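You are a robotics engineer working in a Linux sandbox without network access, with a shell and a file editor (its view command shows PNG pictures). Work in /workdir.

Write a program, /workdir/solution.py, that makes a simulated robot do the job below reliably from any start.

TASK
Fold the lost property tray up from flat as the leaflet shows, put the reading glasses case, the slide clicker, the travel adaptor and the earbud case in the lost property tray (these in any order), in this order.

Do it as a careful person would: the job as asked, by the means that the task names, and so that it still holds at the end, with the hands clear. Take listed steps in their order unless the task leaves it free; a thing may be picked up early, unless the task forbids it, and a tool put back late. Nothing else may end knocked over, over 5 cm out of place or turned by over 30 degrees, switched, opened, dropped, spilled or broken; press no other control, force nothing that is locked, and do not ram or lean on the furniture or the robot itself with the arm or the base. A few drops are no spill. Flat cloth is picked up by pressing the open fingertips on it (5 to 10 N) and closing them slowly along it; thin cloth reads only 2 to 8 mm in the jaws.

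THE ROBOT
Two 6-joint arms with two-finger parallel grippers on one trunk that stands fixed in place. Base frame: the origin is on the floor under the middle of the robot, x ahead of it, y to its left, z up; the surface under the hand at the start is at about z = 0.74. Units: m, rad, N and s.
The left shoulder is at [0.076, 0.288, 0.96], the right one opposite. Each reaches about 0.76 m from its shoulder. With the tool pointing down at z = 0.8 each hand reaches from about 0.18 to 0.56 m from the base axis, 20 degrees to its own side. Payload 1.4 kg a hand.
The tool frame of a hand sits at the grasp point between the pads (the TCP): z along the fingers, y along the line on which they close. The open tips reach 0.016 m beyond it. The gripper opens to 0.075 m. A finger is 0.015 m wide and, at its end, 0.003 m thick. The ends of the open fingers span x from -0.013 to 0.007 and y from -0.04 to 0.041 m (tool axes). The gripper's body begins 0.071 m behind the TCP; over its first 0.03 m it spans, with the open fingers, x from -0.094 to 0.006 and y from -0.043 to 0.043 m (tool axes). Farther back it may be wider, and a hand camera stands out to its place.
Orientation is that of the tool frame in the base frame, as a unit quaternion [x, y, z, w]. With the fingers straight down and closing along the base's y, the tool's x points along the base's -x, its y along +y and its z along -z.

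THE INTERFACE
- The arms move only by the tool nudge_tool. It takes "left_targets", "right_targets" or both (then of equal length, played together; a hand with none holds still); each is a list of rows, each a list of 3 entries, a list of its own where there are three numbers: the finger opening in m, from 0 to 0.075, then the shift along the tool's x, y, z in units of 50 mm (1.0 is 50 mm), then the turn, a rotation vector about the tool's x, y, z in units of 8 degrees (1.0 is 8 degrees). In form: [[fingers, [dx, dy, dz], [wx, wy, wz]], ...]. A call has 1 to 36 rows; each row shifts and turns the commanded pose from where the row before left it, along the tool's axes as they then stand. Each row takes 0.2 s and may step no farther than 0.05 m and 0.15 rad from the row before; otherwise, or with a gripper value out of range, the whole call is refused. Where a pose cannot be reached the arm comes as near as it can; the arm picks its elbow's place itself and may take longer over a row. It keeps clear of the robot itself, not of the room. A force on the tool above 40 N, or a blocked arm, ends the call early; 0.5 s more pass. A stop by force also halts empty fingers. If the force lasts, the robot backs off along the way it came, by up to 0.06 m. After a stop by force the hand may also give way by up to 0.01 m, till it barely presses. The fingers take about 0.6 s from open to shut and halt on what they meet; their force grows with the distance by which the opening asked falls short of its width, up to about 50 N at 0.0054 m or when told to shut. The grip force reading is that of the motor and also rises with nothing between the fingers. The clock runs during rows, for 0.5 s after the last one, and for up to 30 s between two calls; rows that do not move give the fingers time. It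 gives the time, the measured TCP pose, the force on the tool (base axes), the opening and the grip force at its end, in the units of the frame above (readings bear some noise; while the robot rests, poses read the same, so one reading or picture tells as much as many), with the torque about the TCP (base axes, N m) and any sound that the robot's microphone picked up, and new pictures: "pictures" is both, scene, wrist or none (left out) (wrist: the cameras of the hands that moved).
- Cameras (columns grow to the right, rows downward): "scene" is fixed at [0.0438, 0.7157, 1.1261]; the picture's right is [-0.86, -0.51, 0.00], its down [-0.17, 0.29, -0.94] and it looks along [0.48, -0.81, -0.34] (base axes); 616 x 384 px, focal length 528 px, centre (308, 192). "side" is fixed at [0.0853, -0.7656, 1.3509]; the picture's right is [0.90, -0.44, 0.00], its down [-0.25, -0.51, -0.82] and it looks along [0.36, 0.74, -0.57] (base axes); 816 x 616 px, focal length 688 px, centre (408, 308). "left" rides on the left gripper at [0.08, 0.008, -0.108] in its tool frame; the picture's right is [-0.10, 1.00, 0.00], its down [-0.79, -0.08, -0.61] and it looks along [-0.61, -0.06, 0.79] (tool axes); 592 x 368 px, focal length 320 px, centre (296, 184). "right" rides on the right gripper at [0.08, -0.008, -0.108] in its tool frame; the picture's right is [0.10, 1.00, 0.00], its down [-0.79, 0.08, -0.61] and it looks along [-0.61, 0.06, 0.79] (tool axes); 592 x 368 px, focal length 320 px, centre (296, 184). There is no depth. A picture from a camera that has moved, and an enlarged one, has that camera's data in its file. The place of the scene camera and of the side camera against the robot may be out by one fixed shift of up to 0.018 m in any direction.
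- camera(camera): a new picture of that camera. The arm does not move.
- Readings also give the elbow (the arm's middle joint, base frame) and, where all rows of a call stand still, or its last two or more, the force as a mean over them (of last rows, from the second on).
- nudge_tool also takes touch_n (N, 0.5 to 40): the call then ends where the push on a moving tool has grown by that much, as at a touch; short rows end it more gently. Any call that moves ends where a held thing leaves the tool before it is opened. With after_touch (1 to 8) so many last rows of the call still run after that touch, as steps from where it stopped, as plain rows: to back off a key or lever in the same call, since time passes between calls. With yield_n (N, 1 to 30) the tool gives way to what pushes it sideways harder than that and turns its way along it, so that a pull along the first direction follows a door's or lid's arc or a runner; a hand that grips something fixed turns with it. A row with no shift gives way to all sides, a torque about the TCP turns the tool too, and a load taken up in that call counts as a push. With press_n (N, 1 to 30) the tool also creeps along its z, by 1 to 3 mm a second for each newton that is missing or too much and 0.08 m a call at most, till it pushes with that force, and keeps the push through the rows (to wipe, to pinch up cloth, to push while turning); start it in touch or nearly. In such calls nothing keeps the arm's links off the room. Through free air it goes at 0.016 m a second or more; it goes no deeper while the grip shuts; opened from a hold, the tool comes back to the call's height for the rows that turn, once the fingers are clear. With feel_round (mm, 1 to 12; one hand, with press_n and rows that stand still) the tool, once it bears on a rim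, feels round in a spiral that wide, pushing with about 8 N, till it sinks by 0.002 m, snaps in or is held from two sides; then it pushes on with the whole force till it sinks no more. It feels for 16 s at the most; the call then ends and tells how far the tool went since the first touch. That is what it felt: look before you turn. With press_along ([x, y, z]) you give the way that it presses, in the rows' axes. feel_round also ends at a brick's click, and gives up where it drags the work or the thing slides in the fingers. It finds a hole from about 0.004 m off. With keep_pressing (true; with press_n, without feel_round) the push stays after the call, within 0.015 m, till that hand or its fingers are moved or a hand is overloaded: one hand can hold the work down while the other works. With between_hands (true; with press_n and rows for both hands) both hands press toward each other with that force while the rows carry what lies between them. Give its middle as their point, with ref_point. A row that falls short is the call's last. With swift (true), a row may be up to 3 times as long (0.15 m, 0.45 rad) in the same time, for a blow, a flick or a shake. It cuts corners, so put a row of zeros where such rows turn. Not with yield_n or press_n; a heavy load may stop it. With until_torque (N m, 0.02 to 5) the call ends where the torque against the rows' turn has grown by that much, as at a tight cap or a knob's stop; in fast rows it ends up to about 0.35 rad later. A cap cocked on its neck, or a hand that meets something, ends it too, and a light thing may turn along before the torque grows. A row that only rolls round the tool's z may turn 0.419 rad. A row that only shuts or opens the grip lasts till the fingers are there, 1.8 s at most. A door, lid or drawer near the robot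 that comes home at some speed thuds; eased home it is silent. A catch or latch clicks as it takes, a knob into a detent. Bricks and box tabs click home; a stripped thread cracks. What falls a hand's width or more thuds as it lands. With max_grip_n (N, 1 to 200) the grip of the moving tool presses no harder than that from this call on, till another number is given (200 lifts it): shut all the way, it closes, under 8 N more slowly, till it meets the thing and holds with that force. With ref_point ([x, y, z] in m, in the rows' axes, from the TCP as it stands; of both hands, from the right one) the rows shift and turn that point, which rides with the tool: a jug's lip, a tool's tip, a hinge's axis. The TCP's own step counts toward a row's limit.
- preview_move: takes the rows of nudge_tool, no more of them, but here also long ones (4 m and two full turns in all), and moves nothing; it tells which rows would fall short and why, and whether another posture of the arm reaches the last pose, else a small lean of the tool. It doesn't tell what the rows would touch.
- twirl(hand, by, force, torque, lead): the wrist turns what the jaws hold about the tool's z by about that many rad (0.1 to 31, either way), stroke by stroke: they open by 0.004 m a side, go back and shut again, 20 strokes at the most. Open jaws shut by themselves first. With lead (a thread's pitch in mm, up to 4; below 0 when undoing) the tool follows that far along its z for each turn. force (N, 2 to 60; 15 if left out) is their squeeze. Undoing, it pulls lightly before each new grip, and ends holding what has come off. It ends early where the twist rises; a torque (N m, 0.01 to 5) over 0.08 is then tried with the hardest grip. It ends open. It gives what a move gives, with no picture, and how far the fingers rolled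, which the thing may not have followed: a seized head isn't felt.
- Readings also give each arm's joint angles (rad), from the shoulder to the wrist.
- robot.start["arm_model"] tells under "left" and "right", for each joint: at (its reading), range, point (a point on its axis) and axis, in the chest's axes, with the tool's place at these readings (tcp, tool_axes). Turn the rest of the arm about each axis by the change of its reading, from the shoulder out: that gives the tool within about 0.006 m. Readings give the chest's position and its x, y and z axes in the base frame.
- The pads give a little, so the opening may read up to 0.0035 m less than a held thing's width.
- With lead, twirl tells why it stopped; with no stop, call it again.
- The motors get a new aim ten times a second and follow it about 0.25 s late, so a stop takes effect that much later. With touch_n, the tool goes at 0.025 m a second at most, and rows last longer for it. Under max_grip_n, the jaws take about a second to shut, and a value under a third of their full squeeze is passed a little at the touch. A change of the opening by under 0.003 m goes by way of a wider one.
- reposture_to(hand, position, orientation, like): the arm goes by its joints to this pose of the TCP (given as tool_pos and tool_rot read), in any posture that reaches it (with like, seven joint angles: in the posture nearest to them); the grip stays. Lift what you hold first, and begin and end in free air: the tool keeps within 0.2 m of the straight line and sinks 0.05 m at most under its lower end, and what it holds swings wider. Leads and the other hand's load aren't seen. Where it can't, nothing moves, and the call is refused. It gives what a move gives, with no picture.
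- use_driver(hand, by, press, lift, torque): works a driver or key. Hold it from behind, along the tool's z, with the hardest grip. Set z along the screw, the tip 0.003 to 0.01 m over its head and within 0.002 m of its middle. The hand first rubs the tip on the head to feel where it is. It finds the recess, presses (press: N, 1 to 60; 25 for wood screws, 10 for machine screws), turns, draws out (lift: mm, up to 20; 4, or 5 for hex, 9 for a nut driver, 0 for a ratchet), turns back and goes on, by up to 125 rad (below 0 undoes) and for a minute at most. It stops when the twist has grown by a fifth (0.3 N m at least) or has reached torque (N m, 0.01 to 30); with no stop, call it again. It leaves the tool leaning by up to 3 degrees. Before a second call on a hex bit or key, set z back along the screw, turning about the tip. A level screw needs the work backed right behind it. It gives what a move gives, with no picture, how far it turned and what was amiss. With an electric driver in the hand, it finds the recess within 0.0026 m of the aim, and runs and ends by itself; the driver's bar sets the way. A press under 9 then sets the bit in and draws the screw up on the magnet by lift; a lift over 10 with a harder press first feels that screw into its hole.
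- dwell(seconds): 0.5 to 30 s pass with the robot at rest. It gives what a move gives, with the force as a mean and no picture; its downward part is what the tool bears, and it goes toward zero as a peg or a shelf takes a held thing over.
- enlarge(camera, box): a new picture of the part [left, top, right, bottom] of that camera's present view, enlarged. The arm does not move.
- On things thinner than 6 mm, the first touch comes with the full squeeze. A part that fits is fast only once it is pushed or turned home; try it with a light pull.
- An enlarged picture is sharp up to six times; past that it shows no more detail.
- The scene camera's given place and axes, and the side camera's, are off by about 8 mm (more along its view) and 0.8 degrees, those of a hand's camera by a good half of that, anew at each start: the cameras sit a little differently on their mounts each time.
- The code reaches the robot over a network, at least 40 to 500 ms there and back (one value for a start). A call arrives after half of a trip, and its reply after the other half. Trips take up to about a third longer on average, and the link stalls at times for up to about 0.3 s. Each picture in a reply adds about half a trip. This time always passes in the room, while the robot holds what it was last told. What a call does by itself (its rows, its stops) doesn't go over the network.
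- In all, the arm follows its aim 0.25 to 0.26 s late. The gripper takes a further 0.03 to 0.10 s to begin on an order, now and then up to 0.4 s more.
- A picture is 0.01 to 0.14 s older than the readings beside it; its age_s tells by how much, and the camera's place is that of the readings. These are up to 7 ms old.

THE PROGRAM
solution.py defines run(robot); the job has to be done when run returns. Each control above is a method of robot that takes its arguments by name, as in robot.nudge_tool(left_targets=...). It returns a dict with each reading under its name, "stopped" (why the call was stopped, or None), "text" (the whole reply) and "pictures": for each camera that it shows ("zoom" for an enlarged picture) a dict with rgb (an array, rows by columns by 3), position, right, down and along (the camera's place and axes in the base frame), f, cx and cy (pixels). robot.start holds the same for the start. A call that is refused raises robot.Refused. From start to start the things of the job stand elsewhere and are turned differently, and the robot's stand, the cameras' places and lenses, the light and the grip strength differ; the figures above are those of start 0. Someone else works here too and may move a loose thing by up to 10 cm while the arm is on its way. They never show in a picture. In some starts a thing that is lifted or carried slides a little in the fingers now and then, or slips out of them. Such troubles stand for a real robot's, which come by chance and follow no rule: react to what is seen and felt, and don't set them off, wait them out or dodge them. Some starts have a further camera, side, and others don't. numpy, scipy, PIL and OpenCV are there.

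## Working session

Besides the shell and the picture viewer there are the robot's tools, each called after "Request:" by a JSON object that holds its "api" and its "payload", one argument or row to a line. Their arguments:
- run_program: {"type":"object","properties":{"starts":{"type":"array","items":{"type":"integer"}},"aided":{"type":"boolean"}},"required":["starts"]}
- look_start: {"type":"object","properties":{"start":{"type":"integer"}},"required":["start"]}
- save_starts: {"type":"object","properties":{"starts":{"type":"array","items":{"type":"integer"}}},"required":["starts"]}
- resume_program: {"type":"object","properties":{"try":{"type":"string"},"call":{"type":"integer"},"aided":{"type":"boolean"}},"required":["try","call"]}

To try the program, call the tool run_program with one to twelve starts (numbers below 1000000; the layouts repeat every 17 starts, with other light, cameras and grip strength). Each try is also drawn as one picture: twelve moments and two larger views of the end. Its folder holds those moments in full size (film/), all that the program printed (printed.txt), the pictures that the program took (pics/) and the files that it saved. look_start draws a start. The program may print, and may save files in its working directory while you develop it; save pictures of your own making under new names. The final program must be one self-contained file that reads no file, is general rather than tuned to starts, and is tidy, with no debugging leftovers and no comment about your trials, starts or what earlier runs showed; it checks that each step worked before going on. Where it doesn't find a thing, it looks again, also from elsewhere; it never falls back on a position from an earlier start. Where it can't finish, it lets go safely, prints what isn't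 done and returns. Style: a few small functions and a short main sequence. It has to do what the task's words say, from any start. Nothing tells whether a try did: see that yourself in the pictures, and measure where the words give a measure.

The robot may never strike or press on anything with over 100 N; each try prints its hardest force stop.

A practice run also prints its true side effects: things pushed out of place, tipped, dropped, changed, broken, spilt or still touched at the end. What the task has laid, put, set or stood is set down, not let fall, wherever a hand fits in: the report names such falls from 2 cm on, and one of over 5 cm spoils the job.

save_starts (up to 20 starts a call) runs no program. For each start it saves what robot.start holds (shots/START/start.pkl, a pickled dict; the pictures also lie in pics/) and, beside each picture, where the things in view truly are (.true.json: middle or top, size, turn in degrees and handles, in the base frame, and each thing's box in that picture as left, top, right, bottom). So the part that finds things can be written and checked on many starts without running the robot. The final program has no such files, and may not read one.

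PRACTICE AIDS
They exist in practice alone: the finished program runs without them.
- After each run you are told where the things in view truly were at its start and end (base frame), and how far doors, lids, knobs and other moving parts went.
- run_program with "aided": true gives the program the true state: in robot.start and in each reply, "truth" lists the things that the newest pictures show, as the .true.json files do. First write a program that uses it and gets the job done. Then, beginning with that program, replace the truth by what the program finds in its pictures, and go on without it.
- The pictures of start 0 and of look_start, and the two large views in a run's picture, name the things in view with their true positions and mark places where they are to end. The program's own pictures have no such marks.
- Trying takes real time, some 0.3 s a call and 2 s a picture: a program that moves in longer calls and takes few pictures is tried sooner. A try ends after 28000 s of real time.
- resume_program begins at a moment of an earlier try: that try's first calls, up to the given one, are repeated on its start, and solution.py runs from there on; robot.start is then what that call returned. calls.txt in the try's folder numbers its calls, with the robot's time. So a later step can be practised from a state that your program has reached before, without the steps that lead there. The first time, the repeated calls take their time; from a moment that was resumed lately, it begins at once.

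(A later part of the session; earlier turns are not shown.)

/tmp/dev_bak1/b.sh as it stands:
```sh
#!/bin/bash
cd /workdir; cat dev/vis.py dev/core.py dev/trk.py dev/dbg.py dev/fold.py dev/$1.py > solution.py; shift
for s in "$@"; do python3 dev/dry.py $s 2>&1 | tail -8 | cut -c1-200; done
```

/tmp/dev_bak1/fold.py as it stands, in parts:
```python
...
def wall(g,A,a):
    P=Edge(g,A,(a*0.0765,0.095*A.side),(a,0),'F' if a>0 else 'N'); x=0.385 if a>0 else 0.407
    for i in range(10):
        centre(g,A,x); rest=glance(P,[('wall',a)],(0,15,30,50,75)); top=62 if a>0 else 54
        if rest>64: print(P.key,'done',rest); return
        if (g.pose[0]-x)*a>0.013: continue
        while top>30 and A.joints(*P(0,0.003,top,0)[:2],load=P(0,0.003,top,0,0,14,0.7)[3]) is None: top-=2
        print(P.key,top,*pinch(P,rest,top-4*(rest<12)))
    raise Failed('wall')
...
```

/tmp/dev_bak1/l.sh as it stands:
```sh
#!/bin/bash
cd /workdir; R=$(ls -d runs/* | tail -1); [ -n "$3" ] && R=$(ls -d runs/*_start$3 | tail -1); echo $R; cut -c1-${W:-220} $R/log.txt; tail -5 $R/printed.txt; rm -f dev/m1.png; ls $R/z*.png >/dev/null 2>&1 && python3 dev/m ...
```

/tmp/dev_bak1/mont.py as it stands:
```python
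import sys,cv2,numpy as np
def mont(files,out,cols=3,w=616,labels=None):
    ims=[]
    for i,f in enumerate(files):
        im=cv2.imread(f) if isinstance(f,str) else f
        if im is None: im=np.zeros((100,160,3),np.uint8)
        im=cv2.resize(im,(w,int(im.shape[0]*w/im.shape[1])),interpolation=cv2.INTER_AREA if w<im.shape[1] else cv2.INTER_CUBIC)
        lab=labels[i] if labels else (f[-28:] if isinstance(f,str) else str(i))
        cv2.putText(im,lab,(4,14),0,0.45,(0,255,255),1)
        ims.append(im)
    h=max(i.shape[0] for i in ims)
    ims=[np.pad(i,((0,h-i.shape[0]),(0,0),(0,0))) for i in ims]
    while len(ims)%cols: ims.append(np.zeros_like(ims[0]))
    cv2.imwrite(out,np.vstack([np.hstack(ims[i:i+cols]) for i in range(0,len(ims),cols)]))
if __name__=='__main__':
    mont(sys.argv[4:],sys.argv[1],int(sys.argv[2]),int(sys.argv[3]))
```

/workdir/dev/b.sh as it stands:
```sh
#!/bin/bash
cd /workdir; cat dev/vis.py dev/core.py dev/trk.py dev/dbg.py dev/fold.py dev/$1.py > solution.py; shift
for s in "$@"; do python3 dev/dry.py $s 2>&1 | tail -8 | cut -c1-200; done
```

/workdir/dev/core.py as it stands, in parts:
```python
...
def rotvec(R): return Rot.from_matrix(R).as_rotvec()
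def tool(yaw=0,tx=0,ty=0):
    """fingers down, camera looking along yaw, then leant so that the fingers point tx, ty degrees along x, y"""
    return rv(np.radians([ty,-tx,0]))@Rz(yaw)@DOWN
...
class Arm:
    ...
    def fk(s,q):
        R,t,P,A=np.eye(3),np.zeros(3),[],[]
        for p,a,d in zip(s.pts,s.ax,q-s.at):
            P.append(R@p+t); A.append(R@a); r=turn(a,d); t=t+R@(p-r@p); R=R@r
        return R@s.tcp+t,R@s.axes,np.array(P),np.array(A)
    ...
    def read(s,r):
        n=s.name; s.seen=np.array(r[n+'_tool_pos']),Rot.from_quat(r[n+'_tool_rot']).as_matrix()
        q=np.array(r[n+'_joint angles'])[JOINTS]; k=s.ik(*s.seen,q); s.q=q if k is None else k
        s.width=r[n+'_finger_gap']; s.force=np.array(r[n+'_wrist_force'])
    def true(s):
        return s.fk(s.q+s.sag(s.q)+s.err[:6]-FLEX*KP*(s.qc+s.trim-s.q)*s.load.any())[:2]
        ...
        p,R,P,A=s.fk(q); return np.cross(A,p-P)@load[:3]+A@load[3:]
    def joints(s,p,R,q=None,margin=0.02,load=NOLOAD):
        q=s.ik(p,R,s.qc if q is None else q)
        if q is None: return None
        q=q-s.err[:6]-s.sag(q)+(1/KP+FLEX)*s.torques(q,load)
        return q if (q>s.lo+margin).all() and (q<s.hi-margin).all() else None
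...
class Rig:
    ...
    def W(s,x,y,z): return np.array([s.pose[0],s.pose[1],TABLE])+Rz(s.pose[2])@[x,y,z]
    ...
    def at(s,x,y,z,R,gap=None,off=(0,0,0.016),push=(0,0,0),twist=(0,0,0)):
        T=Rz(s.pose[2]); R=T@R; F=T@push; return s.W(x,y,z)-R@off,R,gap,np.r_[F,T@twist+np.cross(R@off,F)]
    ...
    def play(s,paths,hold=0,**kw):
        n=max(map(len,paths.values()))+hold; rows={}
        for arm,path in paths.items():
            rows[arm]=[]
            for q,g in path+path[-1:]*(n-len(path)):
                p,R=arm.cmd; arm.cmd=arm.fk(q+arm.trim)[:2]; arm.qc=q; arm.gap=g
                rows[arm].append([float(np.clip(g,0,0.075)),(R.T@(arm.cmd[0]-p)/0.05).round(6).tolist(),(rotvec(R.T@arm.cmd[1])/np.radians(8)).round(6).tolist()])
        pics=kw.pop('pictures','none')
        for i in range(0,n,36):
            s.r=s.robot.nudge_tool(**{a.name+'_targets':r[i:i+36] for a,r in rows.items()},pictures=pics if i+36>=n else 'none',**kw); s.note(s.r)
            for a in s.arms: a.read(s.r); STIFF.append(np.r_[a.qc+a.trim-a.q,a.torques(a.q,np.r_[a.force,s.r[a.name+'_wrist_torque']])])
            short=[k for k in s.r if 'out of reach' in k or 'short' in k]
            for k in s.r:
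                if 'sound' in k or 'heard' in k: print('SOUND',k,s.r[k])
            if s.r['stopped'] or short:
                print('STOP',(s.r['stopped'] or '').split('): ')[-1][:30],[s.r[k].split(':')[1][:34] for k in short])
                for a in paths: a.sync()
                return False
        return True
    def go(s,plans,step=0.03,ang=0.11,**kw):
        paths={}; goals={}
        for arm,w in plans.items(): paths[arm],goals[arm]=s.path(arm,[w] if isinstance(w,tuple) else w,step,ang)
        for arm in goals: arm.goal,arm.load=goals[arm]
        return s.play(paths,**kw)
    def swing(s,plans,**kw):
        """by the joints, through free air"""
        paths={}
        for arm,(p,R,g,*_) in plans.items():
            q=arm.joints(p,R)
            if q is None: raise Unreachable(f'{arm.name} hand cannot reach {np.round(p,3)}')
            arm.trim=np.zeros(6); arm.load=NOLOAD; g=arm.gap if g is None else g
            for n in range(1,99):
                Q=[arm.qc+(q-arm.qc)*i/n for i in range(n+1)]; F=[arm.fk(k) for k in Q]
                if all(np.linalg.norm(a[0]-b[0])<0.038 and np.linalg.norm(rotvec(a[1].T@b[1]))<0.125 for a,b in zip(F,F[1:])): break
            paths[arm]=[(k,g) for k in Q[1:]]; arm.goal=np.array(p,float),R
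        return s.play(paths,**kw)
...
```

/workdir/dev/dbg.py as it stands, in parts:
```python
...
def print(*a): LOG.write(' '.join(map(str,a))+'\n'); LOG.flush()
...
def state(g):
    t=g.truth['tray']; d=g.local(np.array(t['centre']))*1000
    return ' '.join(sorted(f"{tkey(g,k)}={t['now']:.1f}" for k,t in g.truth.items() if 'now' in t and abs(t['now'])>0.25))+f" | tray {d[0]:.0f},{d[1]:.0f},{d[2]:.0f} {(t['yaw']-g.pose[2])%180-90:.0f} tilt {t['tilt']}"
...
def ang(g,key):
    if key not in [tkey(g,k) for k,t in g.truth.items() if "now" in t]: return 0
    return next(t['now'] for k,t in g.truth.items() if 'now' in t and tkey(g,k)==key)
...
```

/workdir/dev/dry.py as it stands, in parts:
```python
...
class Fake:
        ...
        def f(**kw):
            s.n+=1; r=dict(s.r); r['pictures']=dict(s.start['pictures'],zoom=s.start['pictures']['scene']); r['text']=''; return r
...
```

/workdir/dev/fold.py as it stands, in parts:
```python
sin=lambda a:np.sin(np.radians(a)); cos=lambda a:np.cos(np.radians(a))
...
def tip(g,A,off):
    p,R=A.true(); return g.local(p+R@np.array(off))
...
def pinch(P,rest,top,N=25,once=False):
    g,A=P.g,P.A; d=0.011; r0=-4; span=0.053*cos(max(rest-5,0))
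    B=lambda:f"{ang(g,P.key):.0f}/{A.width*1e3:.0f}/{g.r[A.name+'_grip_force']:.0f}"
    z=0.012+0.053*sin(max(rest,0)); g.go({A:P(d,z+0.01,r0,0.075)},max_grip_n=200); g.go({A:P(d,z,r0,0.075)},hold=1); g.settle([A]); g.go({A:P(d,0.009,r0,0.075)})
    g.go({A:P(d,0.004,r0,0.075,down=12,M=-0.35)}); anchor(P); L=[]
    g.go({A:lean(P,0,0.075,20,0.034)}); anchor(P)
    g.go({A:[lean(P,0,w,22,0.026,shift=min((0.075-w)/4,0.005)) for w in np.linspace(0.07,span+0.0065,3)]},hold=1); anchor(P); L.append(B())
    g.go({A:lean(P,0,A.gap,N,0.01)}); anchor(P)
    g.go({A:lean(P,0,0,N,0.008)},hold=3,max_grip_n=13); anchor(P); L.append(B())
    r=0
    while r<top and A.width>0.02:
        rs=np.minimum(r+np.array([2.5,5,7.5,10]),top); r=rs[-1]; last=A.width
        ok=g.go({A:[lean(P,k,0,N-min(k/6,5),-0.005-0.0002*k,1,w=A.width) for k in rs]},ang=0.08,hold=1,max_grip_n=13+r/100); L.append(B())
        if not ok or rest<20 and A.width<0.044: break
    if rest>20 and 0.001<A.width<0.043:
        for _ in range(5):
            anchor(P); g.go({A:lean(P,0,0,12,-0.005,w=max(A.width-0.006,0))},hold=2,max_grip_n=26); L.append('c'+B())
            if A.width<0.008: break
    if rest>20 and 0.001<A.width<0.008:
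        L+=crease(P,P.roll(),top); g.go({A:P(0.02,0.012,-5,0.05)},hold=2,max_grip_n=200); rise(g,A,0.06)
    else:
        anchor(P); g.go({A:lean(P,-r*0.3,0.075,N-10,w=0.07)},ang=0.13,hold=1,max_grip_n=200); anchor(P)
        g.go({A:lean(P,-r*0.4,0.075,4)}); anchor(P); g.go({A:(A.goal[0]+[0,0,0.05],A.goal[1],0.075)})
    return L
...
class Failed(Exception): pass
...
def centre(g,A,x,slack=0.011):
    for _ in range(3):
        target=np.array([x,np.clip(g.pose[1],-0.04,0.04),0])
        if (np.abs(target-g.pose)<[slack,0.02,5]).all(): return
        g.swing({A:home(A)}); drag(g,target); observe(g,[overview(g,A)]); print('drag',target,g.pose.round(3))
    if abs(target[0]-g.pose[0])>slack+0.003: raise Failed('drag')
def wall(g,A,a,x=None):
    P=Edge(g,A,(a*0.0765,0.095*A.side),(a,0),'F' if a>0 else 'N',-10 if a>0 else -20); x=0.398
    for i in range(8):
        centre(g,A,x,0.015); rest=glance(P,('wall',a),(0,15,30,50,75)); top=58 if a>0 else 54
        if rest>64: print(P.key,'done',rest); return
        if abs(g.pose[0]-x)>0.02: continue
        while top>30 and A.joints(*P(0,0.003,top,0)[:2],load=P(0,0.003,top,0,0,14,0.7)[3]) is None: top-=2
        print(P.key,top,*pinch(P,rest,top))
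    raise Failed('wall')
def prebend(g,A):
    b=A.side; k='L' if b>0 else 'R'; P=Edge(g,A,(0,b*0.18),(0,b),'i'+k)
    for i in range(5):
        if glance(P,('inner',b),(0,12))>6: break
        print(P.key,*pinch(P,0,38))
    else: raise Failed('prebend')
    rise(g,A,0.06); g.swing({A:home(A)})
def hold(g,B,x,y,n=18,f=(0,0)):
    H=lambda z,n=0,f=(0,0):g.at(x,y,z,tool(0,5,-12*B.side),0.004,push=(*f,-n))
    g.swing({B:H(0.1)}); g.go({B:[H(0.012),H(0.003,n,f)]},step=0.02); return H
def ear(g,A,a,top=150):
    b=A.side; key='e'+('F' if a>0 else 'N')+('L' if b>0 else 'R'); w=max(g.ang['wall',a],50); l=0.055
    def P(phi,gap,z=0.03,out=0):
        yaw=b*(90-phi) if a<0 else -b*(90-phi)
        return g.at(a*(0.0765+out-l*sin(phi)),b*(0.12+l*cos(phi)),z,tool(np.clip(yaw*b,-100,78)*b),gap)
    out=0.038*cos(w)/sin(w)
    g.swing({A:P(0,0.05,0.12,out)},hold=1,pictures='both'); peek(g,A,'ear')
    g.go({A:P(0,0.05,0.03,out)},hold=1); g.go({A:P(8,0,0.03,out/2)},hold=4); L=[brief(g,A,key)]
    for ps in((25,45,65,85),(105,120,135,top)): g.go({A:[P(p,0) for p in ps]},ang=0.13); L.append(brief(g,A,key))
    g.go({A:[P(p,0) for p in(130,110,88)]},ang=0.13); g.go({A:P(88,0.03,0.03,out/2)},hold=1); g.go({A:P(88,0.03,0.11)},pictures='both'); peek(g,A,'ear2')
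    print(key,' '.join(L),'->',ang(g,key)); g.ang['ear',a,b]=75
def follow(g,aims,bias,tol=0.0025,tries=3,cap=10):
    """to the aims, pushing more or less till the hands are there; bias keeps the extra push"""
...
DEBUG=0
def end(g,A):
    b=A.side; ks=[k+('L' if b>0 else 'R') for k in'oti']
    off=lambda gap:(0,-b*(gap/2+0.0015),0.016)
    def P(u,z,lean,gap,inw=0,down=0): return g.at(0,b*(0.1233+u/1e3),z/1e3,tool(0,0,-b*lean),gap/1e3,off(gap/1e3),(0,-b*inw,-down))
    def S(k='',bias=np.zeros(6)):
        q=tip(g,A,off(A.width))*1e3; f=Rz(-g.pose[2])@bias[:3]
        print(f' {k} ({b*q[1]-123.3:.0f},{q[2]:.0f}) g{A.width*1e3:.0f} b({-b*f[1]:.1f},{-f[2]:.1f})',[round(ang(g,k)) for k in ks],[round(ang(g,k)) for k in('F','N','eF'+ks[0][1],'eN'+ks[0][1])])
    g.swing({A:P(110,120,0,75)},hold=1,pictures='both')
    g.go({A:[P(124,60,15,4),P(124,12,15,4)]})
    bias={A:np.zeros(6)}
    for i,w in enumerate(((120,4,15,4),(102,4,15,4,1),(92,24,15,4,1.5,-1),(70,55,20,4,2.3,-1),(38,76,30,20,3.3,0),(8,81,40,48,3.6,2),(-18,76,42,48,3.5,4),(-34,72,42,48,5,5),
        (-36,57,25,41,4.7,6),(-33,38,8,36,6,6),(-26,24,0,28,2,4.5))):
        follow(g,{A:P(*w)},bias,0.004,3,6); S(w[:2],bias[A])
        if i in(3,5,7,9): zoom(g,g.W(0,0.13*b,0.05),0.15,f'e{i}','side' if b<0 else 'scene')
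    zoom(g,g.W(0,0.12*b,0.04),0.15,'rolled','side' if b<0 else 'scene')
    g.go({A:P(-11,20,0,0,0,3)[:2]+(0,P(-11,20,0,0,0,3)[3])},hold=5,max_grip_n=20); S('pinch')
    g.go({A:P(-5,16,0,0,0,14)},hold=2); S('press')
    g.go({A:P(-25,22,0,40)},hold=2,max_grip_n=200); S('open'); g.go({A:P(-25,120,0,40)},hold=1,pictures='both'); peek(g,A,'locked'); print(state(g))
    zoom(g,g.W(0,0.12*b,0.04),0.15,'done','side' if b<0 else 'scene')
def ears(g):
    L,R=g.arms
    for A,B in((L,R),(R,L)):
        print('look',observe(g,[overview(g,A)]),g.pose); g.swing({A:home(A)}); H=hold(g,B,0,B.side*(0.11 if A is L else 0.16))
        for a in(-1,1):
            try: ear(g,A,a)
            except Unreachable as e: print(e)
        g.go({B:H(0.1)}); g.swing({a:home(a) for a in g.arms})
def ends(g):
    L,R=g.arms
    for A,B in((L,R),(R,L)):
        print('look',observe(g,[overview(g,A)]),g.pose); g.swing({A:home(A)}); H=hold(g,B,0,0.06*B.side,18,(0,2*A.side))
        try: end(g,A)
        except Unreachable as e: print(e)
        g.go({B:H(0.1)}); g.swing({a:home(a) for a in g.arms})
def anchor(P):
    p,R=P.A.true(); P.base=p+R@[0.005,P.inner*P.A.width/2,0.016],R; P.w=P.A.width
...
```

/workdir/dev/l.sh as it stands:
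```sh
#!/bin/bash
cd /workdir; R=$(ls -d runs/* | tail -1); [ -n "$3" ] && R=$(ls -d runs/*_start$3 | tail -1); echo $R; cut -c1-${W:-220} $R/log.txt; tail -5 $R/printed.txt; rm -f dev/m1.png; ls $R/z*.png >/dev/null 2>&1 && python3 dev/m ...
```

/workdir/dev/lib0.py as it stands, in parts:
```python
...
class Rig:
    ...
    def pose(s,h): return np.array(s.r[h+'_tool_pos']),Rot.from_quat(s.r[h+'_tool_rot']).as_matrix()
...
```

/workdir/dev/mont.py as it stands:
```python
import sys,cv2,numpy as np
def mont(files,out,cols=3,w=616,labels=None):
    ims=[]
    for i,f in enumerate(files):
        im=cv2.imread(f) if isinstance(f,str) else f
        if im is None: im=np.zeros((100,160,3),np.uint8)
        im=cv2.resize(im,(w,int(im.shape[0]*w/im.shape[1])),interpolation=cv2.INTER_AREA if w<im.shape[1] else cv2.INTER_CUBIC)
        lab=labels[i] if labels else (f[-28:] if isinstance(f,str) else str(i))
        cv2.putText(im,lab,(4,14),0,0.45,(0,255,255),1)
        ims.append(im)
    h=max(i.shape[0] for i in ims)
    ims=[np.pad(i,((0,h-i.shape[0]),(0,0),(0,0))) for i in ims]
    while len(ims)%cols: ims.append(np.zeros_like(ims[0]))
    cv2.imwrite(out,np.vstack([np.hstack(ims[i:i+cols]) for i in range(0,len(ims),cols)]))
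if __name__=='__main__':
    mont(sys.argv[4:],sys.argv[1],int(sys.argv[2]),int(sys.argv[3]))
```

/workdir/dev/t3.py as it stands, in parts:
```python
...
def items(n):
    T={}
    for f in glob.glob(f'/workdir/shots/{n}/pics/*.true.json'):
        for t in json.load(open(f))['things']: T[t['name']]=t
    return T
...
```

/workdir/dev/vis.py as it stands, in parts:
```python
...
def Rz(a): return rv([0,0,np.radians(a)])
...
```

View /workdir/dev/m1.png

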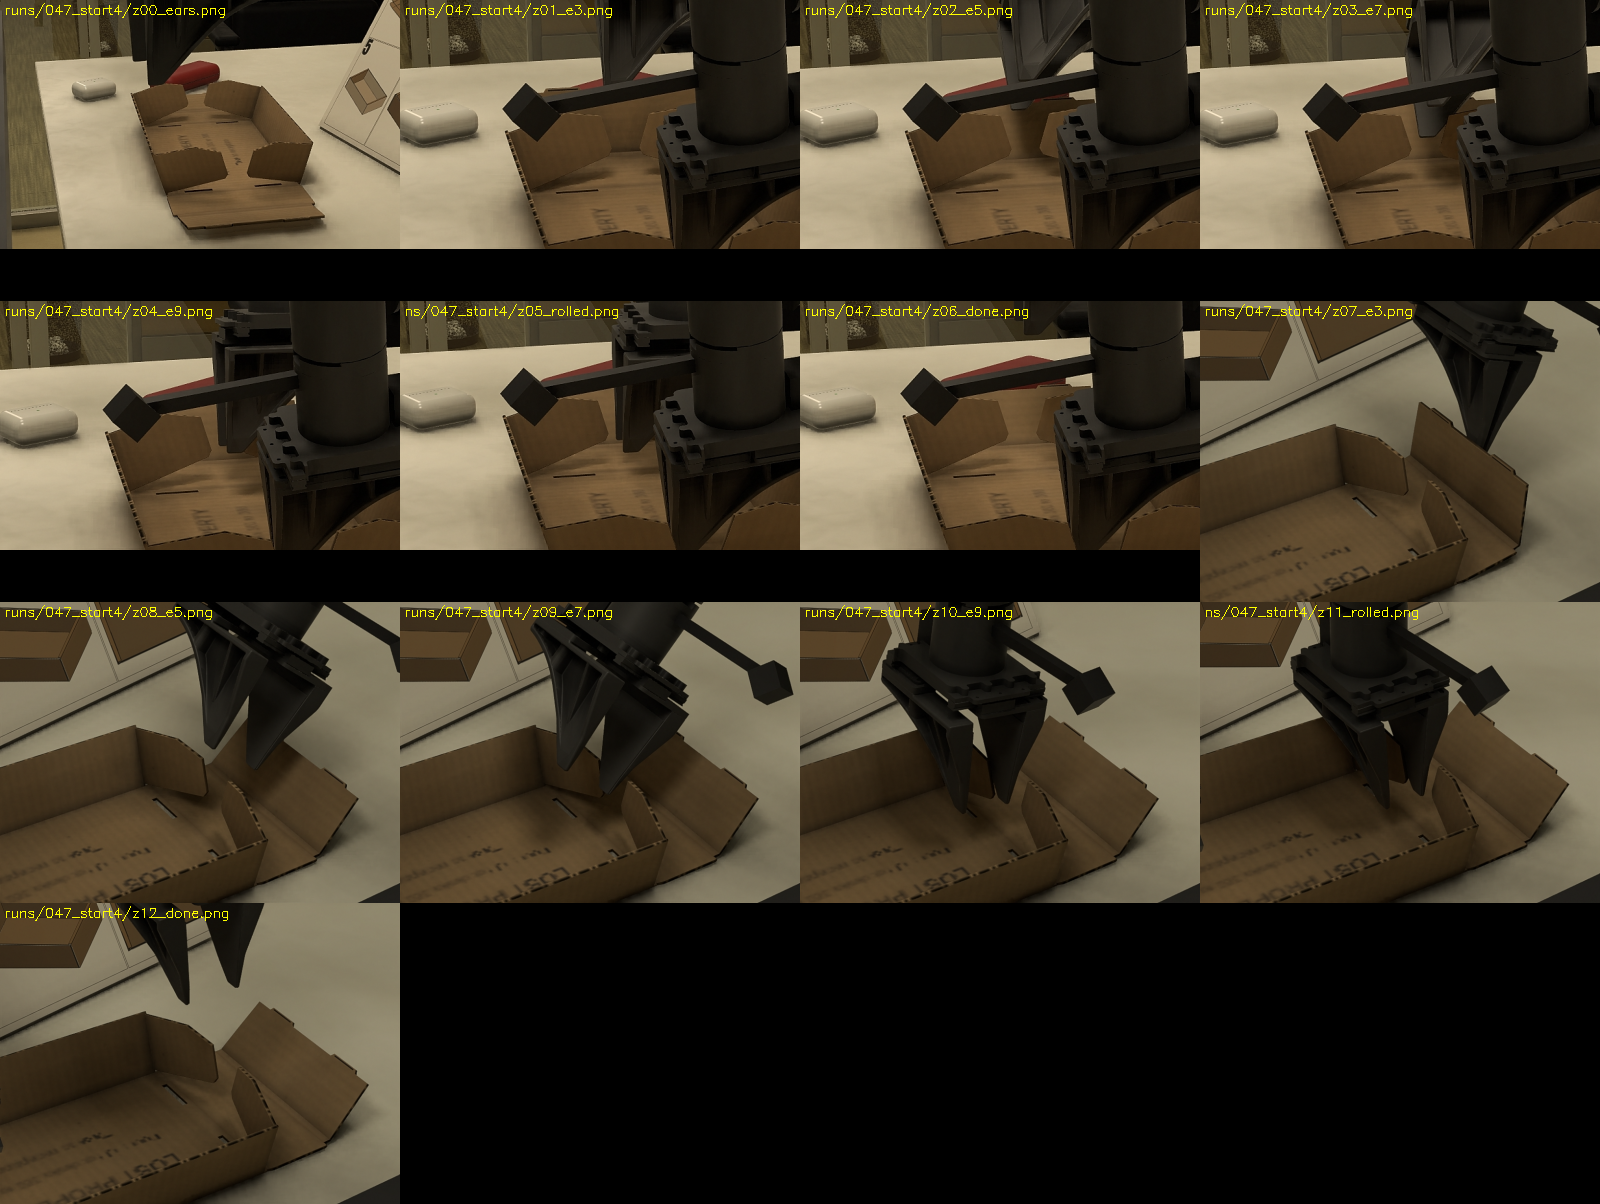

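```bash
cd /workdir; python3 - <<'E'
s=open('dev/fold.py').read()
s=s.replace("np.linspace(0.07,span+0.0065,3)","np.linspace(0.069,span+(0.0018 if P.out[0] else 0.0065),4 if P.out[0] else 3)")
a=s.index('def end('); b=s.index('def ears(')
s=s[:a]+'''class End:
    """poses at one end of the tray, in mm outward from the outer wall's crease and up from the table"""
    def __init__(s,g,A): s.g,s.A,s.b=g,A,A.side; s.ks=[k+('L' if A.side>0 else 'R') for k in'oti']; s.bias={A:np.zeros(6)}
    def __call__(s,u,z,lean,gap,inw=0,down=0,M=0,finger=1,x=0):
        b=s.b; return s.g.at(x,b*(0.1233+u/1e3),z/1e3,tool(0,0,-b*lean),gap/1e3,(0,finger*b*gap/2e3,0.016),(0,-b*inw,-down),(b*M,0,0))
    def log(s,k=''):
        g,A,b=s.g,s.A,s.b; q=tip(g,A,(0,b*A.width/2,0.016))*1e3; f=Rz(-g.pose[2])@s.bias[A][:3]; lean=np.degrees(np.arcsin(-b*A.true()[1][1,2]))
        print(f' {k} ({b*q[1]-123.3:.0f},{q[2]:.0f},{lean:.0f}) g{A.width*1e3:.0f} b({-b*f[1]:.0f},{-f[2]:.0f})',*[round(ang(g,k)) for k in s.ks],'|',*[round(ang(g,k)) for k in('F','N','eF'+s.ks[0][1],'eN'+s.ks[0][1])])
    def run(s,*ways,tol=0.004,tries=3,cap=4):
        for w in ways: follow(s.g,{s.A:s(*w)},s.bias,tol,tries,cap); s.log(tuple(int(k) for k in w[:3]))
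    def zoom(s,name): zoom(s.g,s.g.W(0,0.13*s.b,0.05),0.15,name,'side' if s.b<0 else 'scene')
def chain(outer,top,inner,s):
    a=np.radians(np.cumsum([outer,top,inner])); l=np.array([53,6.7,s]); return l@np.cos(a),1.5+l@np.sin(a),90-np.degrees(a[2])
def raise_end(g,A):
    E=End(g,A)
    g.swing({A:E(135,70,40,40)},hold=1,pictures='both',max_grip_n=200); g.go({A:[E(126,15,40,40),E(122,3,40,40)]},step=0.015)
    E.run((120,1,40,40),(104,2,40,40,2),(94,9,40,40,3,-1),(82,15,40,36,3,-1),(73,17,40,24,3,-1))
    g.go({A:E(73,17,40,0,2)[:3]+(E(73,17,40,0,2)[3]+E.bias[A],)},hold=3); E.log('clamp')
    if not 0.001<A.width<0.008: return False
    E.run(*[(*chain(o,3,i,14),0,f*sin(o),-f*cos(o)) for o,i,f in((20,44,2.5),(45,42,3.5),(68,36,4.5),(88,30,5))])
    E.bias[A][:]=0; E.run((*chain(50,3,40,14),0),tries=1); u,z,lean=chain(50,3,40,14)
    g.go({A:E(u+12,z,lean,24)},hold=1); g.go({A:E(u+12,z+55,lean,24)}); E.log('free')
    return True
def roll_end(g,A):
    E=End(g,A); b=A.side
    g.go({A:[E(100,110,20,48),E(100,50,42,48)]})
    E.run((76,48,42,48,1.5),(51,46,42,48,2.5,1),(26,40,42,48,3,2),(10,39,42,48,4,3),(1,38,42,48,5,4))
    if b<0: E.zoom('over')
    E.run((1,38,23,43,4,6),(1,37,5,38,3,6),(1,24,0,28,2,5))
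    if b<0: E.zoom('down')
    E.run((1,22,0,18,1,5),(1,20,0,10,0,5)); g.go({A:E(1,20,0,0,0,5)},hold=4,max_grip_n=25); E.log('pinch')
    g.go({A:E(1,16,0,0,0,14)},hold=2); E.log('press')
    g.go({A:E(12,22,0,34)},hold=2,max_grip_n=200); E.log('open'); g.go({A:E(12,120,0,34)},hold=1,pictures='both'); print(state(g)); E.zoom('done')
'''+s[b:]
s=s.replace("        try: end(g,A)\n","        try: raise_end(g,A) and roll_end(g,A)\n").replace("H=hold(g,B,0,0.06*B.side,18,(0,2*A.side))","H=hold(g,B,0,0.08*B.side,18,(0,1*A.side))")
open('dev/fold.py','w').write(s)
E
dev/b.sh e30 4
```

```text
dry done (82, 15, 40) (81,15,40) g36 b(-3,1) 0 0 0 | 0 0 0 0
 (73, 17, 40) (73,17,40) g24 b(-3,1) 0 0 0 | 0 0 0 0
 clamp (79,12,39) g0 b(-3,1) 0 0 0 | 0 0 0 0
```

Request:
{"api": "run_program", "payload": {
  "starts": [4],
  "aided": true
}}

```text
start 4: the program ran to its end; ended at 735 s after 486 calls; force stops 2, the hardest at 43 N; side effects: none; picture: runs/048_start4/film.png
truly, at the start (base frame, m): lost property tray middle [0.401, -0.001, 0.741], turned 97.0 degrees; reading glasses case middle [0.439, 0.33, 0.756], turned -54.0 degrees; lost property tray inside top [0.397, -0.002, 0.743], turned 97.0 degrees; slide clicker middle [0.426, -0.485, 0.75], turned 120.0 degrees; travel adaptor middle [0.309, -0.352, 0.759], turned -102.0 degrees; earbud case middle [0.292, 0.314, 0.752], turned 23.0 degrees; lost property tray right back ear middle [0.282, 0.14, 0.741], turned to 0.0 degrees (shut 90.0, open 0.0); lost property tray right outer wall middle [0.384, 0.148, 0.741], turned to 0.0 degrees (shut 90.0, open 0.0); lost property tray right wall top middle [0.38, 0.177, 0.741], turned to 0.0 degrees (shut 90.0, open 0.0); lost property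 tray right inner wall middle [0.377, 0.207, 0.741], turned to 0.0 degrees (shut 90.0, open 0.0); lost property tray back wall middle [0.299, -0.013, 0.741], turned to 0.0 degrees (shut 90.0, open 0.0); lost property tray right front ear middle [0.485, 0.164, 0.741], turned to 0.0 degrees (shut 90.0, open 0.0); lost property tray left back ear middle [0.318, -0.166, 0.741], turned to 0.0 degrees (shut 90.0, open 0.0); lost property tray front wall middle [0.504, 0.011, 0.741], turned to 0.0 degrees (shut 90.0, open 0.0); lost property tray left wall top middle [0.422, -0.18, 0.741], turned to 0.0 degrees (shut 90.0, open 0.0); lost property tray left outer wall middle [0.419, -0.15, 0.741], turned to 0.0 degrees (shut 90.0, open 0.0)
truly, at the end (base frame, m): lost property tray middle [0.409, 0.023, 0.741], turned 83.0 degrees; reading glasses case middle [0.439, 0.33, 0.756], turned -54.0 degrees; lost property tray inside top [0.405, 0.024, 0.743], turned 83.0 degrees; slide clicker middle [0.426, -0.485, 0.75], turned 120.0 degrees; travel adaptor middle [0.309, -0.352, 0.759], turned -102.0 degrees; earbud case middle [0.292, 0.314, 0.752], turned 23.0 degrees; lost property tray right inner wall middle [0.43, 0.202, 0.806], turned to 4.0 degrees (shut 90.0, open 0.0); lost property tray left inner wall middle [0.388, -0.162, 0.782], turned to 41.4 degrees (shut 90.0, open 0.0); lost property tray right back ear middle [0.367, 0.158, 0.778], turned to 73.8 degrees (shut 90.0, open 0.0); lost property tray right wall top middle [0.427, 0.184, 0.783], turned to 0.9 degrees (shut 90.0, open 0.0); lost property tray left back ear middle [0.334, -0.106, 0.777], turned to 59.8 degrees (shut 90.0, open 0.0); lost property tray left wall top middle [0.389, -0.154, 0.755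], turned to 22.6 degrees (shut 90.0, open 0.0); lost property tray right outer wall middle [0.425, 0.164, 0.761], turned to 47.2 degrees (shut 90.0, open 0.0); lost property tray left outer wall middle [0.392, -0.125, 0.747], turned to 12.4 degrees (shut 90.0, open 0.0); lost property tray left front ear middle [0.448, -0.113, 0.776], turned to 71.1 degrees (shut 90.0, open 0.0); lost property tray right front ear middle [0.477, 0.146, 0.776], turned to 73.8 degrees (shut 90.0, open 0.0)
truly, parts that move: lost property tray right back ear turns from 90 (shut) to 0 (open) degrees: 0 at the start, -0.8 to 148.5 on the way, 73.8 at the end; lost property tray right outer wall turns from 90 (shut) to 0 (open) degrees: 0 at the start, -0.2 to 92.9 on the way, 47.2 at the end; lost property tray right wall top turns from 90 (shut) to 0 (open) degrees: 0 at the start, -7.7 to 12.5 on the way, 0.9 at the end; lost property tray right inner wall turns from 90 (shut) to 0 (open) degrees: 0 at the start, -0.1 to 33.8 on the way, 4 at the end; lost property tray back wall turns from 90 (shut) to 0 (open) degrees: 0 at the start, 0 to 131.7 on the way, 65.9 at the end; lost property tray right front ear turns from 90 (shut) to 0 (open) degrees: 0 at the start, -11 to 148.5 on the way, 73.8 at the end; lost property tray left back ear turns from 90 (shut) to 0 (open) degrees: 0 at the start, -2.7 to 149 on the way, 59.8 at the end; lost property tray front wall turns from 90 (shut) to 0 (open) degrees: 0 at the start, 0 to 140.3 on the way, 71.4 at the end
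```

```bash
cd /workdir; dev/l.sh 3 400 | grep -v '^e[NF]\|^i[LR]\|CKPT\|look'
```

```text
runs/048_start4
CAL [ 0.3922 -0.0028  7.0477] 1465 1634 0.19 [2, 2]
drag [ 0.395  -0.0028  0.    ] [ 0.394 -0.003  2.921]
F 58 0/55/0 0/54/11 10/53/9 20/52/12 7/33/0
STOP the arm was blocked; the comma []
F 58 7/55/0 7/51/9 16/51/16 26/50/15 36/49/8 19/46/0
STOP the arm was blocked (hand on s []
F 58 18/53/0 18/50/12 28/49/9 38/48/16 22/46/0
STOP the arm was blocked (hand on s []
F 58 20/52/0 21/51/10 32/51/10 43/50/9 54/46/6
STOP the arm was blocked (hand on s []
F 58 25/52/5 26/52/10 37/51/8 49/49/10 60/43/5
drag [ 0.398  -0.0069  0.    ] [ 0.399 -0.008  3.005]
STOP the arm was blocked (hand on s []
F 58 28/50/5 30/47/12 42/45/11 52/43/11 66/40/7 c71/33/23 c75/30/18 c100/15/8 c116/2/30 130/3/31/2,8 140/3/60/-0,12 81/2/60/2,5
F done 75.54566160520424
N 52 1/54/0 1/49/12 10/49/11 20/49/11 30/49/11 39/49/10 49/49/10 51/49/10
N 54 21/52/0 21/47/10 30/47/10 41/47/16 51/46/14 61/46/11 72/45/16 76/45/14
STOP  [" the arm would meet the robot's bo"]
STOP  [" the arm would meet the robot's bo"]
STOP  [" the arm would meet the robot's bo"]
STOP  [" the arm would meet the robot's bo"]
STOP  [" the arm would meet the robot's bo"]
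STOP  [" the arm would meet the robot's bo"]
STOP  [" the arm would meet the robot's bo"]
STOP the force on the tool passed i []
N 54 37/68/0 44/36/8 66/17/8 c81/2/34 82/2/60/26,-1 90/2/59/6,7 124/3/60/4,9 132/6/60/3,13 81/2/60/10,9
drag [ 0.398  -0.0137  0.    ] [ 0.381 -0.014 -2.815]
drag [ 0.398  -0.0144  0.    ] [ 0.393 -0.016 -3.283]
N done 69.1536991127149
F=86.1 N=89.2 eFL=75.5 eFR=73.7 eNL=75.6 eNR=76.0 iL=11.2 iR=9.9 tL=1.3 tR=1.4 | tray -0,2,2 -2 tilt 0
 (120, 1, 40) (122,-0,40) g40 b(1,-0) 0 1 11 | 75 70 75 76
 (104, 2, 40) (101,-0,41) g40 b(1,-0) 0 1 13 | 75 70 75 76
 (94, 9, 40) (92,8,42) g40 b(1,-0) 2 5 20 | 75 70 75 76
 (82, 15, 40) (81,15,41) g36 b(-4,-2) 9 6 21 | 75 70 75 76
 (73, 17, 40) (76,17,41) g24 b(-4,-2) 10 7 22 | 75 70 75 76
 clamp (72,19,41) g2 b(-4,-2) 8 10 29 | 75 70 75 76
 (61, 35, 23) (65,36,25) g2 b(-4,-2) 20 12 32 | 75 70 75 76
 (41, 57, 0) (42,61,1) g2 b(-4,-2) 46 11 31 | 75 70 75 76
 (17, 70, -17) (17,72,-16) g2 b(-4,0) 70 10 27 | 75 70 82 81
 (-5, 73, -31) (-7,72,-30) g2 b(-4,-1) 87 8 25 | 75 70 89 90
 (37, 61, -3) (40,61,-3) g2 b(0,-0) 47 12 34 | 75 70 76 76
 free (52,107,-4) g24 b(0,-0) 44 1 15 | 75 70 76 76
 (76, 48, 42) (74,46,43) g48 b(-2,-2) 44 1 15 | 75 70 76 76
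 (51, 46, 42) (49,44,43) g48 b(-2,-2) 44 1 15 | 75 70 76 76
 (26, 40, 42) (20,35,43) g48 b(-3,-3) 65 -1 15 | 75 70 80 78
 (10, 39, 42) (12,34,42) g48 b(-1,-4) 77 -1 13 | 75 70 84 84
 (1, 38, 42) (4,36,43) g48 b(1,-4) 90 -8 2 | 75 70 90 90
 (1, 38, 23) (2,32,23) g43 b(-1,-4) 90 -1 0 | 75 70 90 90
 (1, 37, 5) (1,33,6) g38 b(-3,-4) 91 6 11 | 75 70 92 93
 (1, 24, 0) (5,34,-0) g29 b(0,4) 87 7 15 | 75 70 88 88
 (1, 22, 0) (4,36,-1) g18 b(3,4) 91 1 8 | 75 70 91 91
 (1, 20, 0) (5,36,-2) g10 b(4,4) 91 -1 1 | 75 70 93 91
 pinch (3,36,-0) g5 b(4,4) 90 -1 2 | 75 70 90 90
 press (2,37,-0) g5 b(4,4) 90 -1 2 | 75 70 90 90
 open (18,31,-1) g34 b(4,4) 72 5 10 | 75 70 83 82
F=74.6 N=69.6 eFL=84.8 eFR=71.7 eNL=83.6 eNR=75.9 iL=6.6 iR=9.9 oL=76.9 oR=0.4 tL=2.9 tR=1.4 | tray 11,6,1 -1 tilt 0
 (120, 1, 40) (132,2,38) g40 b(4,4) 0 1 10 | 71 66 72 76
STOP the force on the tool passed i []
 (104, 2, 40) (101,3,40) g40 b(-4,-1) 1 1 10 | 71 66 72 76
 (94, 9, 40) (90,11,41) g40 b(-4,-1) 1 1 10 | 71 66 72 76
 (82, 15, 40) (81,16,41) g36 b(-4,-1) 2 2 11 | 71 66 72 76
 (73, 17, 40) (72,19,41) g24 b(-4,-1) 3 3 13 | 71 66 72 76
 clamp (63,29,43) g2 b(-4,-1) 0 10 28 | 71 66 72 75
 (61, 35, 23) (58,42,25) g2 b(-3,4) 0 13 48 | 71 66 72 75
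 (41, 57, 0) (38,58,2) g2 b(-4,2) 8 13 65 | 71 66 72 75
 (17, 70, -17) (17,72,-16) g2 b(-4,2) 22 13 70 | 71 66 72 75
 (-5, 73, -31) (-2,75,-32) g2 b(-3,2) 33 13 77 | 71 66 72 75
 (37, 61, -3) (30,61,-2) g2 b(-1,-1) 12 9 70 | 71 66 72 75
 free (46,114,-2) g24 b(-1,-1) 15 3 41 | 71 66 72 75
 (76, 48, 42) (73,47,43) g48 b(-2,-1) 14 3 41 | 71 66 72 75
 (51, 46, 42) (49,46,43) g48 b(-2,-1) 14 3 42 | 71 66 72 75
 (26, 40, 42) (30,38,41) g48 b(-1,-1) 18 7 58 | 71 66 71 75
 (10, 39, 42) (11,37,41) g48 b(0,-2) 37 4 42 | 71 66 71 75
 (1, 38, 42) (2,38,41) g48 b(0,-2) 38 4 42 | 71 66 71 75
 (1, 38, 23) (2,32,23) g43 b(-4,-4) 27 4 42 | 71 66 71 72
 (1, 37, 5) (4,33,5) g38 b(-3,-4) 25 5 51 | 71 66 71 64
 (1, 24, 0) (4,24,-0) g28 b(-2,-4) 22 6 58 | 71 66 71 60
 (1, 22, 0) (4,21,-0) g18 b(-1,-4) 22 6 57 | 71 66 71 60
 (1, 20, 0) (2,22,-0) g12 b(-1,-4) 22 13 56 | 71 66 71 60
 pinch (3,18,0) g4 b(-1,-4) 14 37 44 | 71 66 71 60
 press (4,5,-0) g4 b(-1,-4) 0 50 46 | 71 66 71 60
 open (15,20,-0) g34 b(-1,-4) 12 23 42 | 71 66 71 60
F=71.4 N=65.9 eFL=73.8 eFR=71.1 eNL=73.8 eNR=59.8 iL=4.2 iR=41.4 oL=47.2 oR=11.6 tL=0.9 tR=22.6 | tray 22,54,1 -1 tilt 0
```

```bash
cd /workdir; python3 - <<'E'
s=open('dev/fold.py').read()
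s=s.replace("N-min(k/6,5)","N-min(k/3,11)").replace("pinch(P,0,38)","pinch(P,0,42)")
s=s.replace("x=0.398\n","x=0.392 if a>0 else 0.408\n").replace("centre(g,A,x,0.015)","centre(g,A,x,0.013)")
a=s.index('def hold'); b=s.index('def ear(')
s=s[:a]+'''def hold(g,B,x,y,n=16):
    H=lambda z,n=0:g.at(x,y,z,tool(0,5,-14*B.side),0.004,push=(0,0,-n))
    g.swing({B:H(0.1)}); g.go({B:[H(0.012),H(0.003,8)]},step=0.02); g.go({B:(*B.true(),None,H(0,n)[3])}); return H
'''+s[b:]
s=s.replace("H=hold(g,B,0,0.08*B.side,18,(0,1*A.side))","H=hold(g,B,0,0.085*B.side)")
s=s.replace("E(122,3,40,40)]","E(122,5,40,40)]").replace("E.run((120,1,40,40),(104,2,40,40,2),(94,9,40,40,3,-1),(82,15,40,36,3,-1),(73,17,40,24,3,-1))","E.run((118,3.5,40,40),(104,3.5,40,40,1),(94,10,40,40,2,-1),(82,15,40,36,2,-1),(73,17,40,24,2,-1),cap=2)")
s=s.replace("((20,44,2.5),(45,42,3.5),(68,36,4.5),(88,30,5))","((20,44,1),(45,42,2),(68,38,3),(88,34,4))")
s=s.replace("g.go({A:[E(100,110,20,48),E(100,50,42,48)]})","g.go({A:[E(125,110,20,48),E(125,38,42,48)]})").replace("E.run((76,48,42,48,1.5),(51,46,42,48,2.5,1),(26,40,42,48,3,2),(10,39,42,48,4,3),(1,38,42,48,5,4))","E.run((92,38,42,48,1),(70,43,42,48,2),(50,45,42,48,2,1),(26,41,42,48,2,2),(10,40,42,48,3,3),(1,39,42,48,3,3))")
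s=s.replace("    def run(s,*ways,tol=0.004,tries=3,cap=4):\n        for w in ways: follow(s.g,{s.A:s(*w)},s.bias,tol,tries,cap); s.log(tuple(int(k) for k in w[:3]))","    def run(s,*ways,tol=0.004,tries=3,cap=4,log=1):\n        for w in ways:\n            follow(s.g,{s.A:s(*w)},s.bias,tol,tries,cap)\n            if log or w is ways[-1]: s.log(tuple(int(k) for k in w[:2]))")
s=s.replace("(73,17,40,24,2,-1),cap=2)","(73,17,40,24,2,-1),cap=2,log=0)").replace("(88,34,4))])","(88,34,4))],log=0)")
open('dev/fold.py','w').write(s)
s=open('dev/core.py').read()
s=s.replace("(s.r['stopped'] or '').split('): ')[-1][:30],[s.r[k].split(':')[1][:34] for k in short])","(s.r['stopped'] or '').split('): ')[-1][:50],*[s.r[k].split(':')[1][:34] for k in short],*[round(np.linalg.norm(a.force)) for a in s.arms])")
open('dev/core.py','w').write(s)
E
dev/b.sh e30 4
```

```text
dry done (-2,1) 0 0 0 | 0 0 0 0
look 0.01 [ 0.395 -0.005  0.   ]
 (73, 17) (72,18,40) g24 b(-2,1) 0 0 0 | 0 0 0 0
 clamp (74,14,40) g0 b(-2,1) 0 0 0 | 0 0 0 0
```

Request:
{"api": "run_program", "payload": {
  "starts": [4],
  "aided": true
}}

```text
start 4: the program crashed; ended at 223 s after 142 calls; force stops 1, the hardest at 40 N; side effects: none; picture: runs/049_start4/film.png
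truly, at the start (base frame, m): lost property tray middle [0.401, -0.001, 0.741], turned 97.0 degrees; reading glasses case middle [0.439, 0.33, 0.756], turned -54.0 degrees; lost property tray inside top [0.397, -0.002, 0.743], turned 97.0 degrees; slide clicker middle [0.426, -0.485, 0.75], turned 120.0 degrees; travel adaptor middle [0.309, -0.352, 0.759], turned -102.0 degrees; earbud case middle [0.292, 0.314, 0.752], turned 23.0 degrees; lost property tray right back ear middle [0.282, 0.14, 0.741], turned to 0.0 degrees (shut 90.0, open 0.0); lost property tray right outer wall middle [0.384, 0.148, 0.741], turned to 0.0 degrees (shut 90.0, open 0.0); lost property tray right wall top middle [0.38, 0.177, 0.741], turned to 0.0 degrees (shut 90.0, open 0.0); lost property tray right inner wall middle [0.377, 0.207, 0.741], turned to 0.0 degrees (shut 90.0, open 0.0); lost property tray back wall middle [0.299, -0.013, 0.741], turned to 0.0 degrees (shut 90.0, open 0.0); lost property tray right front ear middle [0.485, 0.164, 0.741], turned to 0.0 degrees (shut 90.0, open 0.0); lost property tray left back ear middle [0.318, -0.166, 0.741], turned to 0.0 degrees (shut 90.0, open 0.0); lost property tray front wall middle [0.504, 0.011, 0.741], turned to 0.0 degrees (shut 90.0, open 0.0); lost property tray left wall top middle [0.422, -0.18, 0.741], turned to 0.0 degrees (shut 90.0, open 0.0); lost property tray left outer wall middle [0.419, -0.15, 0.741], turned to 0.0 degrees (shut 90.0, open 0.0)
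truly, at the end (base frame, m): lost property tray middle [0.414, -0.003, 0.741], turned 94.0 degrees; reading glasses case middle [0.439, 0.33, 0.756], turned -54.0 degrees; lost property tray inside top [0.41, -0.004, 0.743], turned 94.0 degrees; slide clicker middle [0.426, -0.485, 0.75], turned 120.0 degrees; travel adaptor middle [0.309, -0.352, 0.759], turned -102.0 degrees; earbud case middle [0.292, 0.314, 0.752], turned 23.0 degrees; lost property tray left front ear middle [0.524, -0.15, 0.753], turned to 0.7 degrees (shut 90.0, open 0.0); lost property tray front wall middle [0.514, 0.004, 0.754], turned to 26.9 degrees (shut 90.0, open 0.0); lost property tray left outer wall middle [0.425, -0.153, 0.742], turned to 0.3 degrees (shut 90.0, open 0.0); lost property tray left wall top middle [0.427, -0.183, 0.742], turned to 1.3 degrees (shut 90.0, open 0.0); lost property tray left inner wall middle [0.43, -0.211, 0.749], turned to 13.5 degrees (shut 90.0, open 0.0); lost property tray left back ear middle [0.324, -0.165, 0.742], turned to 0.2 degrees (shut 90.0, open 0.0); card tray leaflet middle [0.706, -0.111, 0.873], turned -80.0 degrees; lost property tray back wall middle [0.312, -0.011, 0.742], turned to 0.1 degrees (shut 90.0, open 0.0); lost property tray right front ear middle [0.502, 0.158, 0.753], turned to 0.2 degrees (shut 90.0, open 0.0); lost property tray right inner wall middle [0.399, 0.205, 0.748], turned to 12.0 degrees (shut 90.0, open 0.0)
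truly, parts that move: lost property tray right back ear turns from 90 (shut) to 0 (open) degrees: 0 at the start, 0 to 0.1 on the way, 0.1 at the end; lost property tray right outer wall turns from 90 (shut) to 0 (open) degrees: 0 at the start, -0.2 to 0.2 on the way, 0.2 at the end; lost property tray right wall top turns from 90 (shut) to 0 (open) degrees: 0 at the start, 0 to 14.8 on the way, 1.7 at the end; lost property tray right inner wall turns from 90 (shut) to 0 (open) degrees: 0 at the start, -0.4 to 34 on the way, 12 at the end; lost property tray back wall turns from 90 (shut) to 0 (open) degrees: 0 at the start, 0 to 0.1 on the way, 0.1 at the end; lost property tray right front ear turns from 90 (shut) to 0 (open) degrees: 0 at the start, 0 to 0.2 on the way, 0.2 at the end; lost property tray left back ear turns from 90 (shut) to 0 (open) degrees: 0 at the start, 0 to 0.2 on the way, 0.2 at the end; lost property tray front wall turns from 90 (shut) to 0 (open) degrees: 0 at the start, 0 to 49.7 on the way, 26.9 at the end
Traceback (most recent call last):
  File "solution.py", line 602, in run
    for a in(1,-1): wall(g,A,a)
                    ~~~~^^^^^^^
  File "solution.py", line 503, in wall
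    print(P.key,top,*pinch(P,rest,top))
                     ~~~~~^^^^^^^^^^^^
  File "solution.py", line 440, in pinch
    anchor(P); g.go({A:lean(P,-r*0.3,0.075,N-10,w=0.07)},ang=0.13,hold=1,max_grip_n=200); anchor(P)
               ~~~~^^^^^^^^^^^^^^^^^^^^^^^^^^^^^^^^^^^^^^^^^^^^^^^^^^^^^^^^^^^^^^^^^^^^^
  File "solution.py", line 222, in go
    return s.play(paths,**kw)
           ~~~~~~^^^^^^^^^^^^
  File "solution.py", line 208, in play
    s.r=s.robot.nudge_tool(**{a.name+'_targets':r[i:i+36] for a,r in rows.items()},pictures=pics if i+36>=n else 'none',**kw); s.note(s.r)
        ~~~~~~~~~~~~~~~~~~^^^^^^^^^^^^^^^^^^^^^^^^^^^^^^^^^^^^^^^^^^^^^^^^^^^^^^^^^^^^^^^^^^^^^^^^^^^^^^^^^^^^^^^^^^^^^^^^^^^
  File "solution.py", line 392, in f
    def f(**kw): s.n+=1; return getattr(s.robot,k)(**kw)
                                ~~~~~~~~~~~~~~~~~~^^^^^^
Refused: row 1 steps farther than a row can; nothing moved
```

```bash
cd /workdir; dev/l.sh 2 400 | grep -v '^e[NF]\|^i[LR]\|CKPT\|look' | uniq
```

```text
runs/049_start4
CAL [ 0.3921 -0.0026  7.048 ] 1465 1631 0.19 [2, 2]
drag [ 0.395  -0.0026  0.    ] [ 0.395 -0.003  2.334]
STOP the force on the tool passed its limit at 40 N (th 1 3
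STOP the held thing left the tool; the commanded pose i 1 3
F 58 0/55/0 0/51/8 9/50/11 0/38/0
F 58 0/55/2 0/55/10 11/55/8 22/54/9 9/37/0
STOP the arm was blocked (hand on something outside); t 1 3
           ~~~~~~~~~~~~^^
Refused: row 1 steps farther than a row can; nothing moved
```

```bash
cd /workdir; python3 - <<'E'
s=open('dev/core.py').read()
s=s.replace("        n=max(map(len,paths.values()))+hold; rows={}\n","        paths={a:a.fine(p) for a,p in paths.items()}; n=max(map(len,paths.values()))+hold; rows={}\n")
s=s.replace("    def joints(s,","""    def fine(s,path):
        \"\"\"the joint path in steps that fit a row\"\"\"
        out,last,pose=[],s.qc,s.cmd
        for q,gap in path:
            for n in range(1,99):
                Q=[last+(q-last)*i/n for i in range(1,n+1)]; F=[pose]+[s.fk(k+s.trim) for k in Q]
                if all(np.linalg.norm(a[0]-b[0])<0.045 and np.linalg.norm(rotvec(a[1].T@b[1]))<0.14 for a,b in zip(F,F[1:])): break
            out+=[(k,gap) for k in Q]; last,pose=q,F[-1]
        return out
    def joints(s,""")
s=s.replace("""            for n in range(1,99):
                Q=[arm.qc+(q-arm.qc)*i/n for i in range(n+1)]; F=[arm.fk(k) for k in Q]
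                if all(np.linalg.norm(a[0]-b[0])<0.038 and np.linalg.norm(rotvec(a[1].T@b[1]))<0.125 for a,b in zip(F,F[1:])): break
            paths[arm]=[(k,g) for k in Q[1:]]; arm.goal""","""            paths[arm]=[(q,g)]; arm.goal""")
s=s.replace(",*[round(np.linalg.norm(a.force)) for a in s.arms])",")").replace("[-1][:50]","[-1][:22]")
open('dev/core.py','w').write(s)
s=open('dev/fold.py').read()
s=s.replace("-10 if a>0 else -20); x=0.392 if a>0","0 if a>0 else -20); x=0.387 if a>0").replace("top=58 if a>0","top=62 if a>0")
s=s.replace("r=rs[-1]; last=A.width\n","r=rs[-1]; R=P.base[1]; anchor(P); P.base=P.base[0],R\n")
open('dev/fold.py','w').write(s)
E
dev/b.sh e30 4
```

```text
dry done 1 7 t
iR 0/60/0 0/0/0
iR 0/60/0 0/0/0
  seen 9.0/0.0 miss 0.010 [ 0.395 -0.005  0.   ]  tray 6,4,1 7 t
right hand cannot reach [ 0.419 -0.123  0.438]
```

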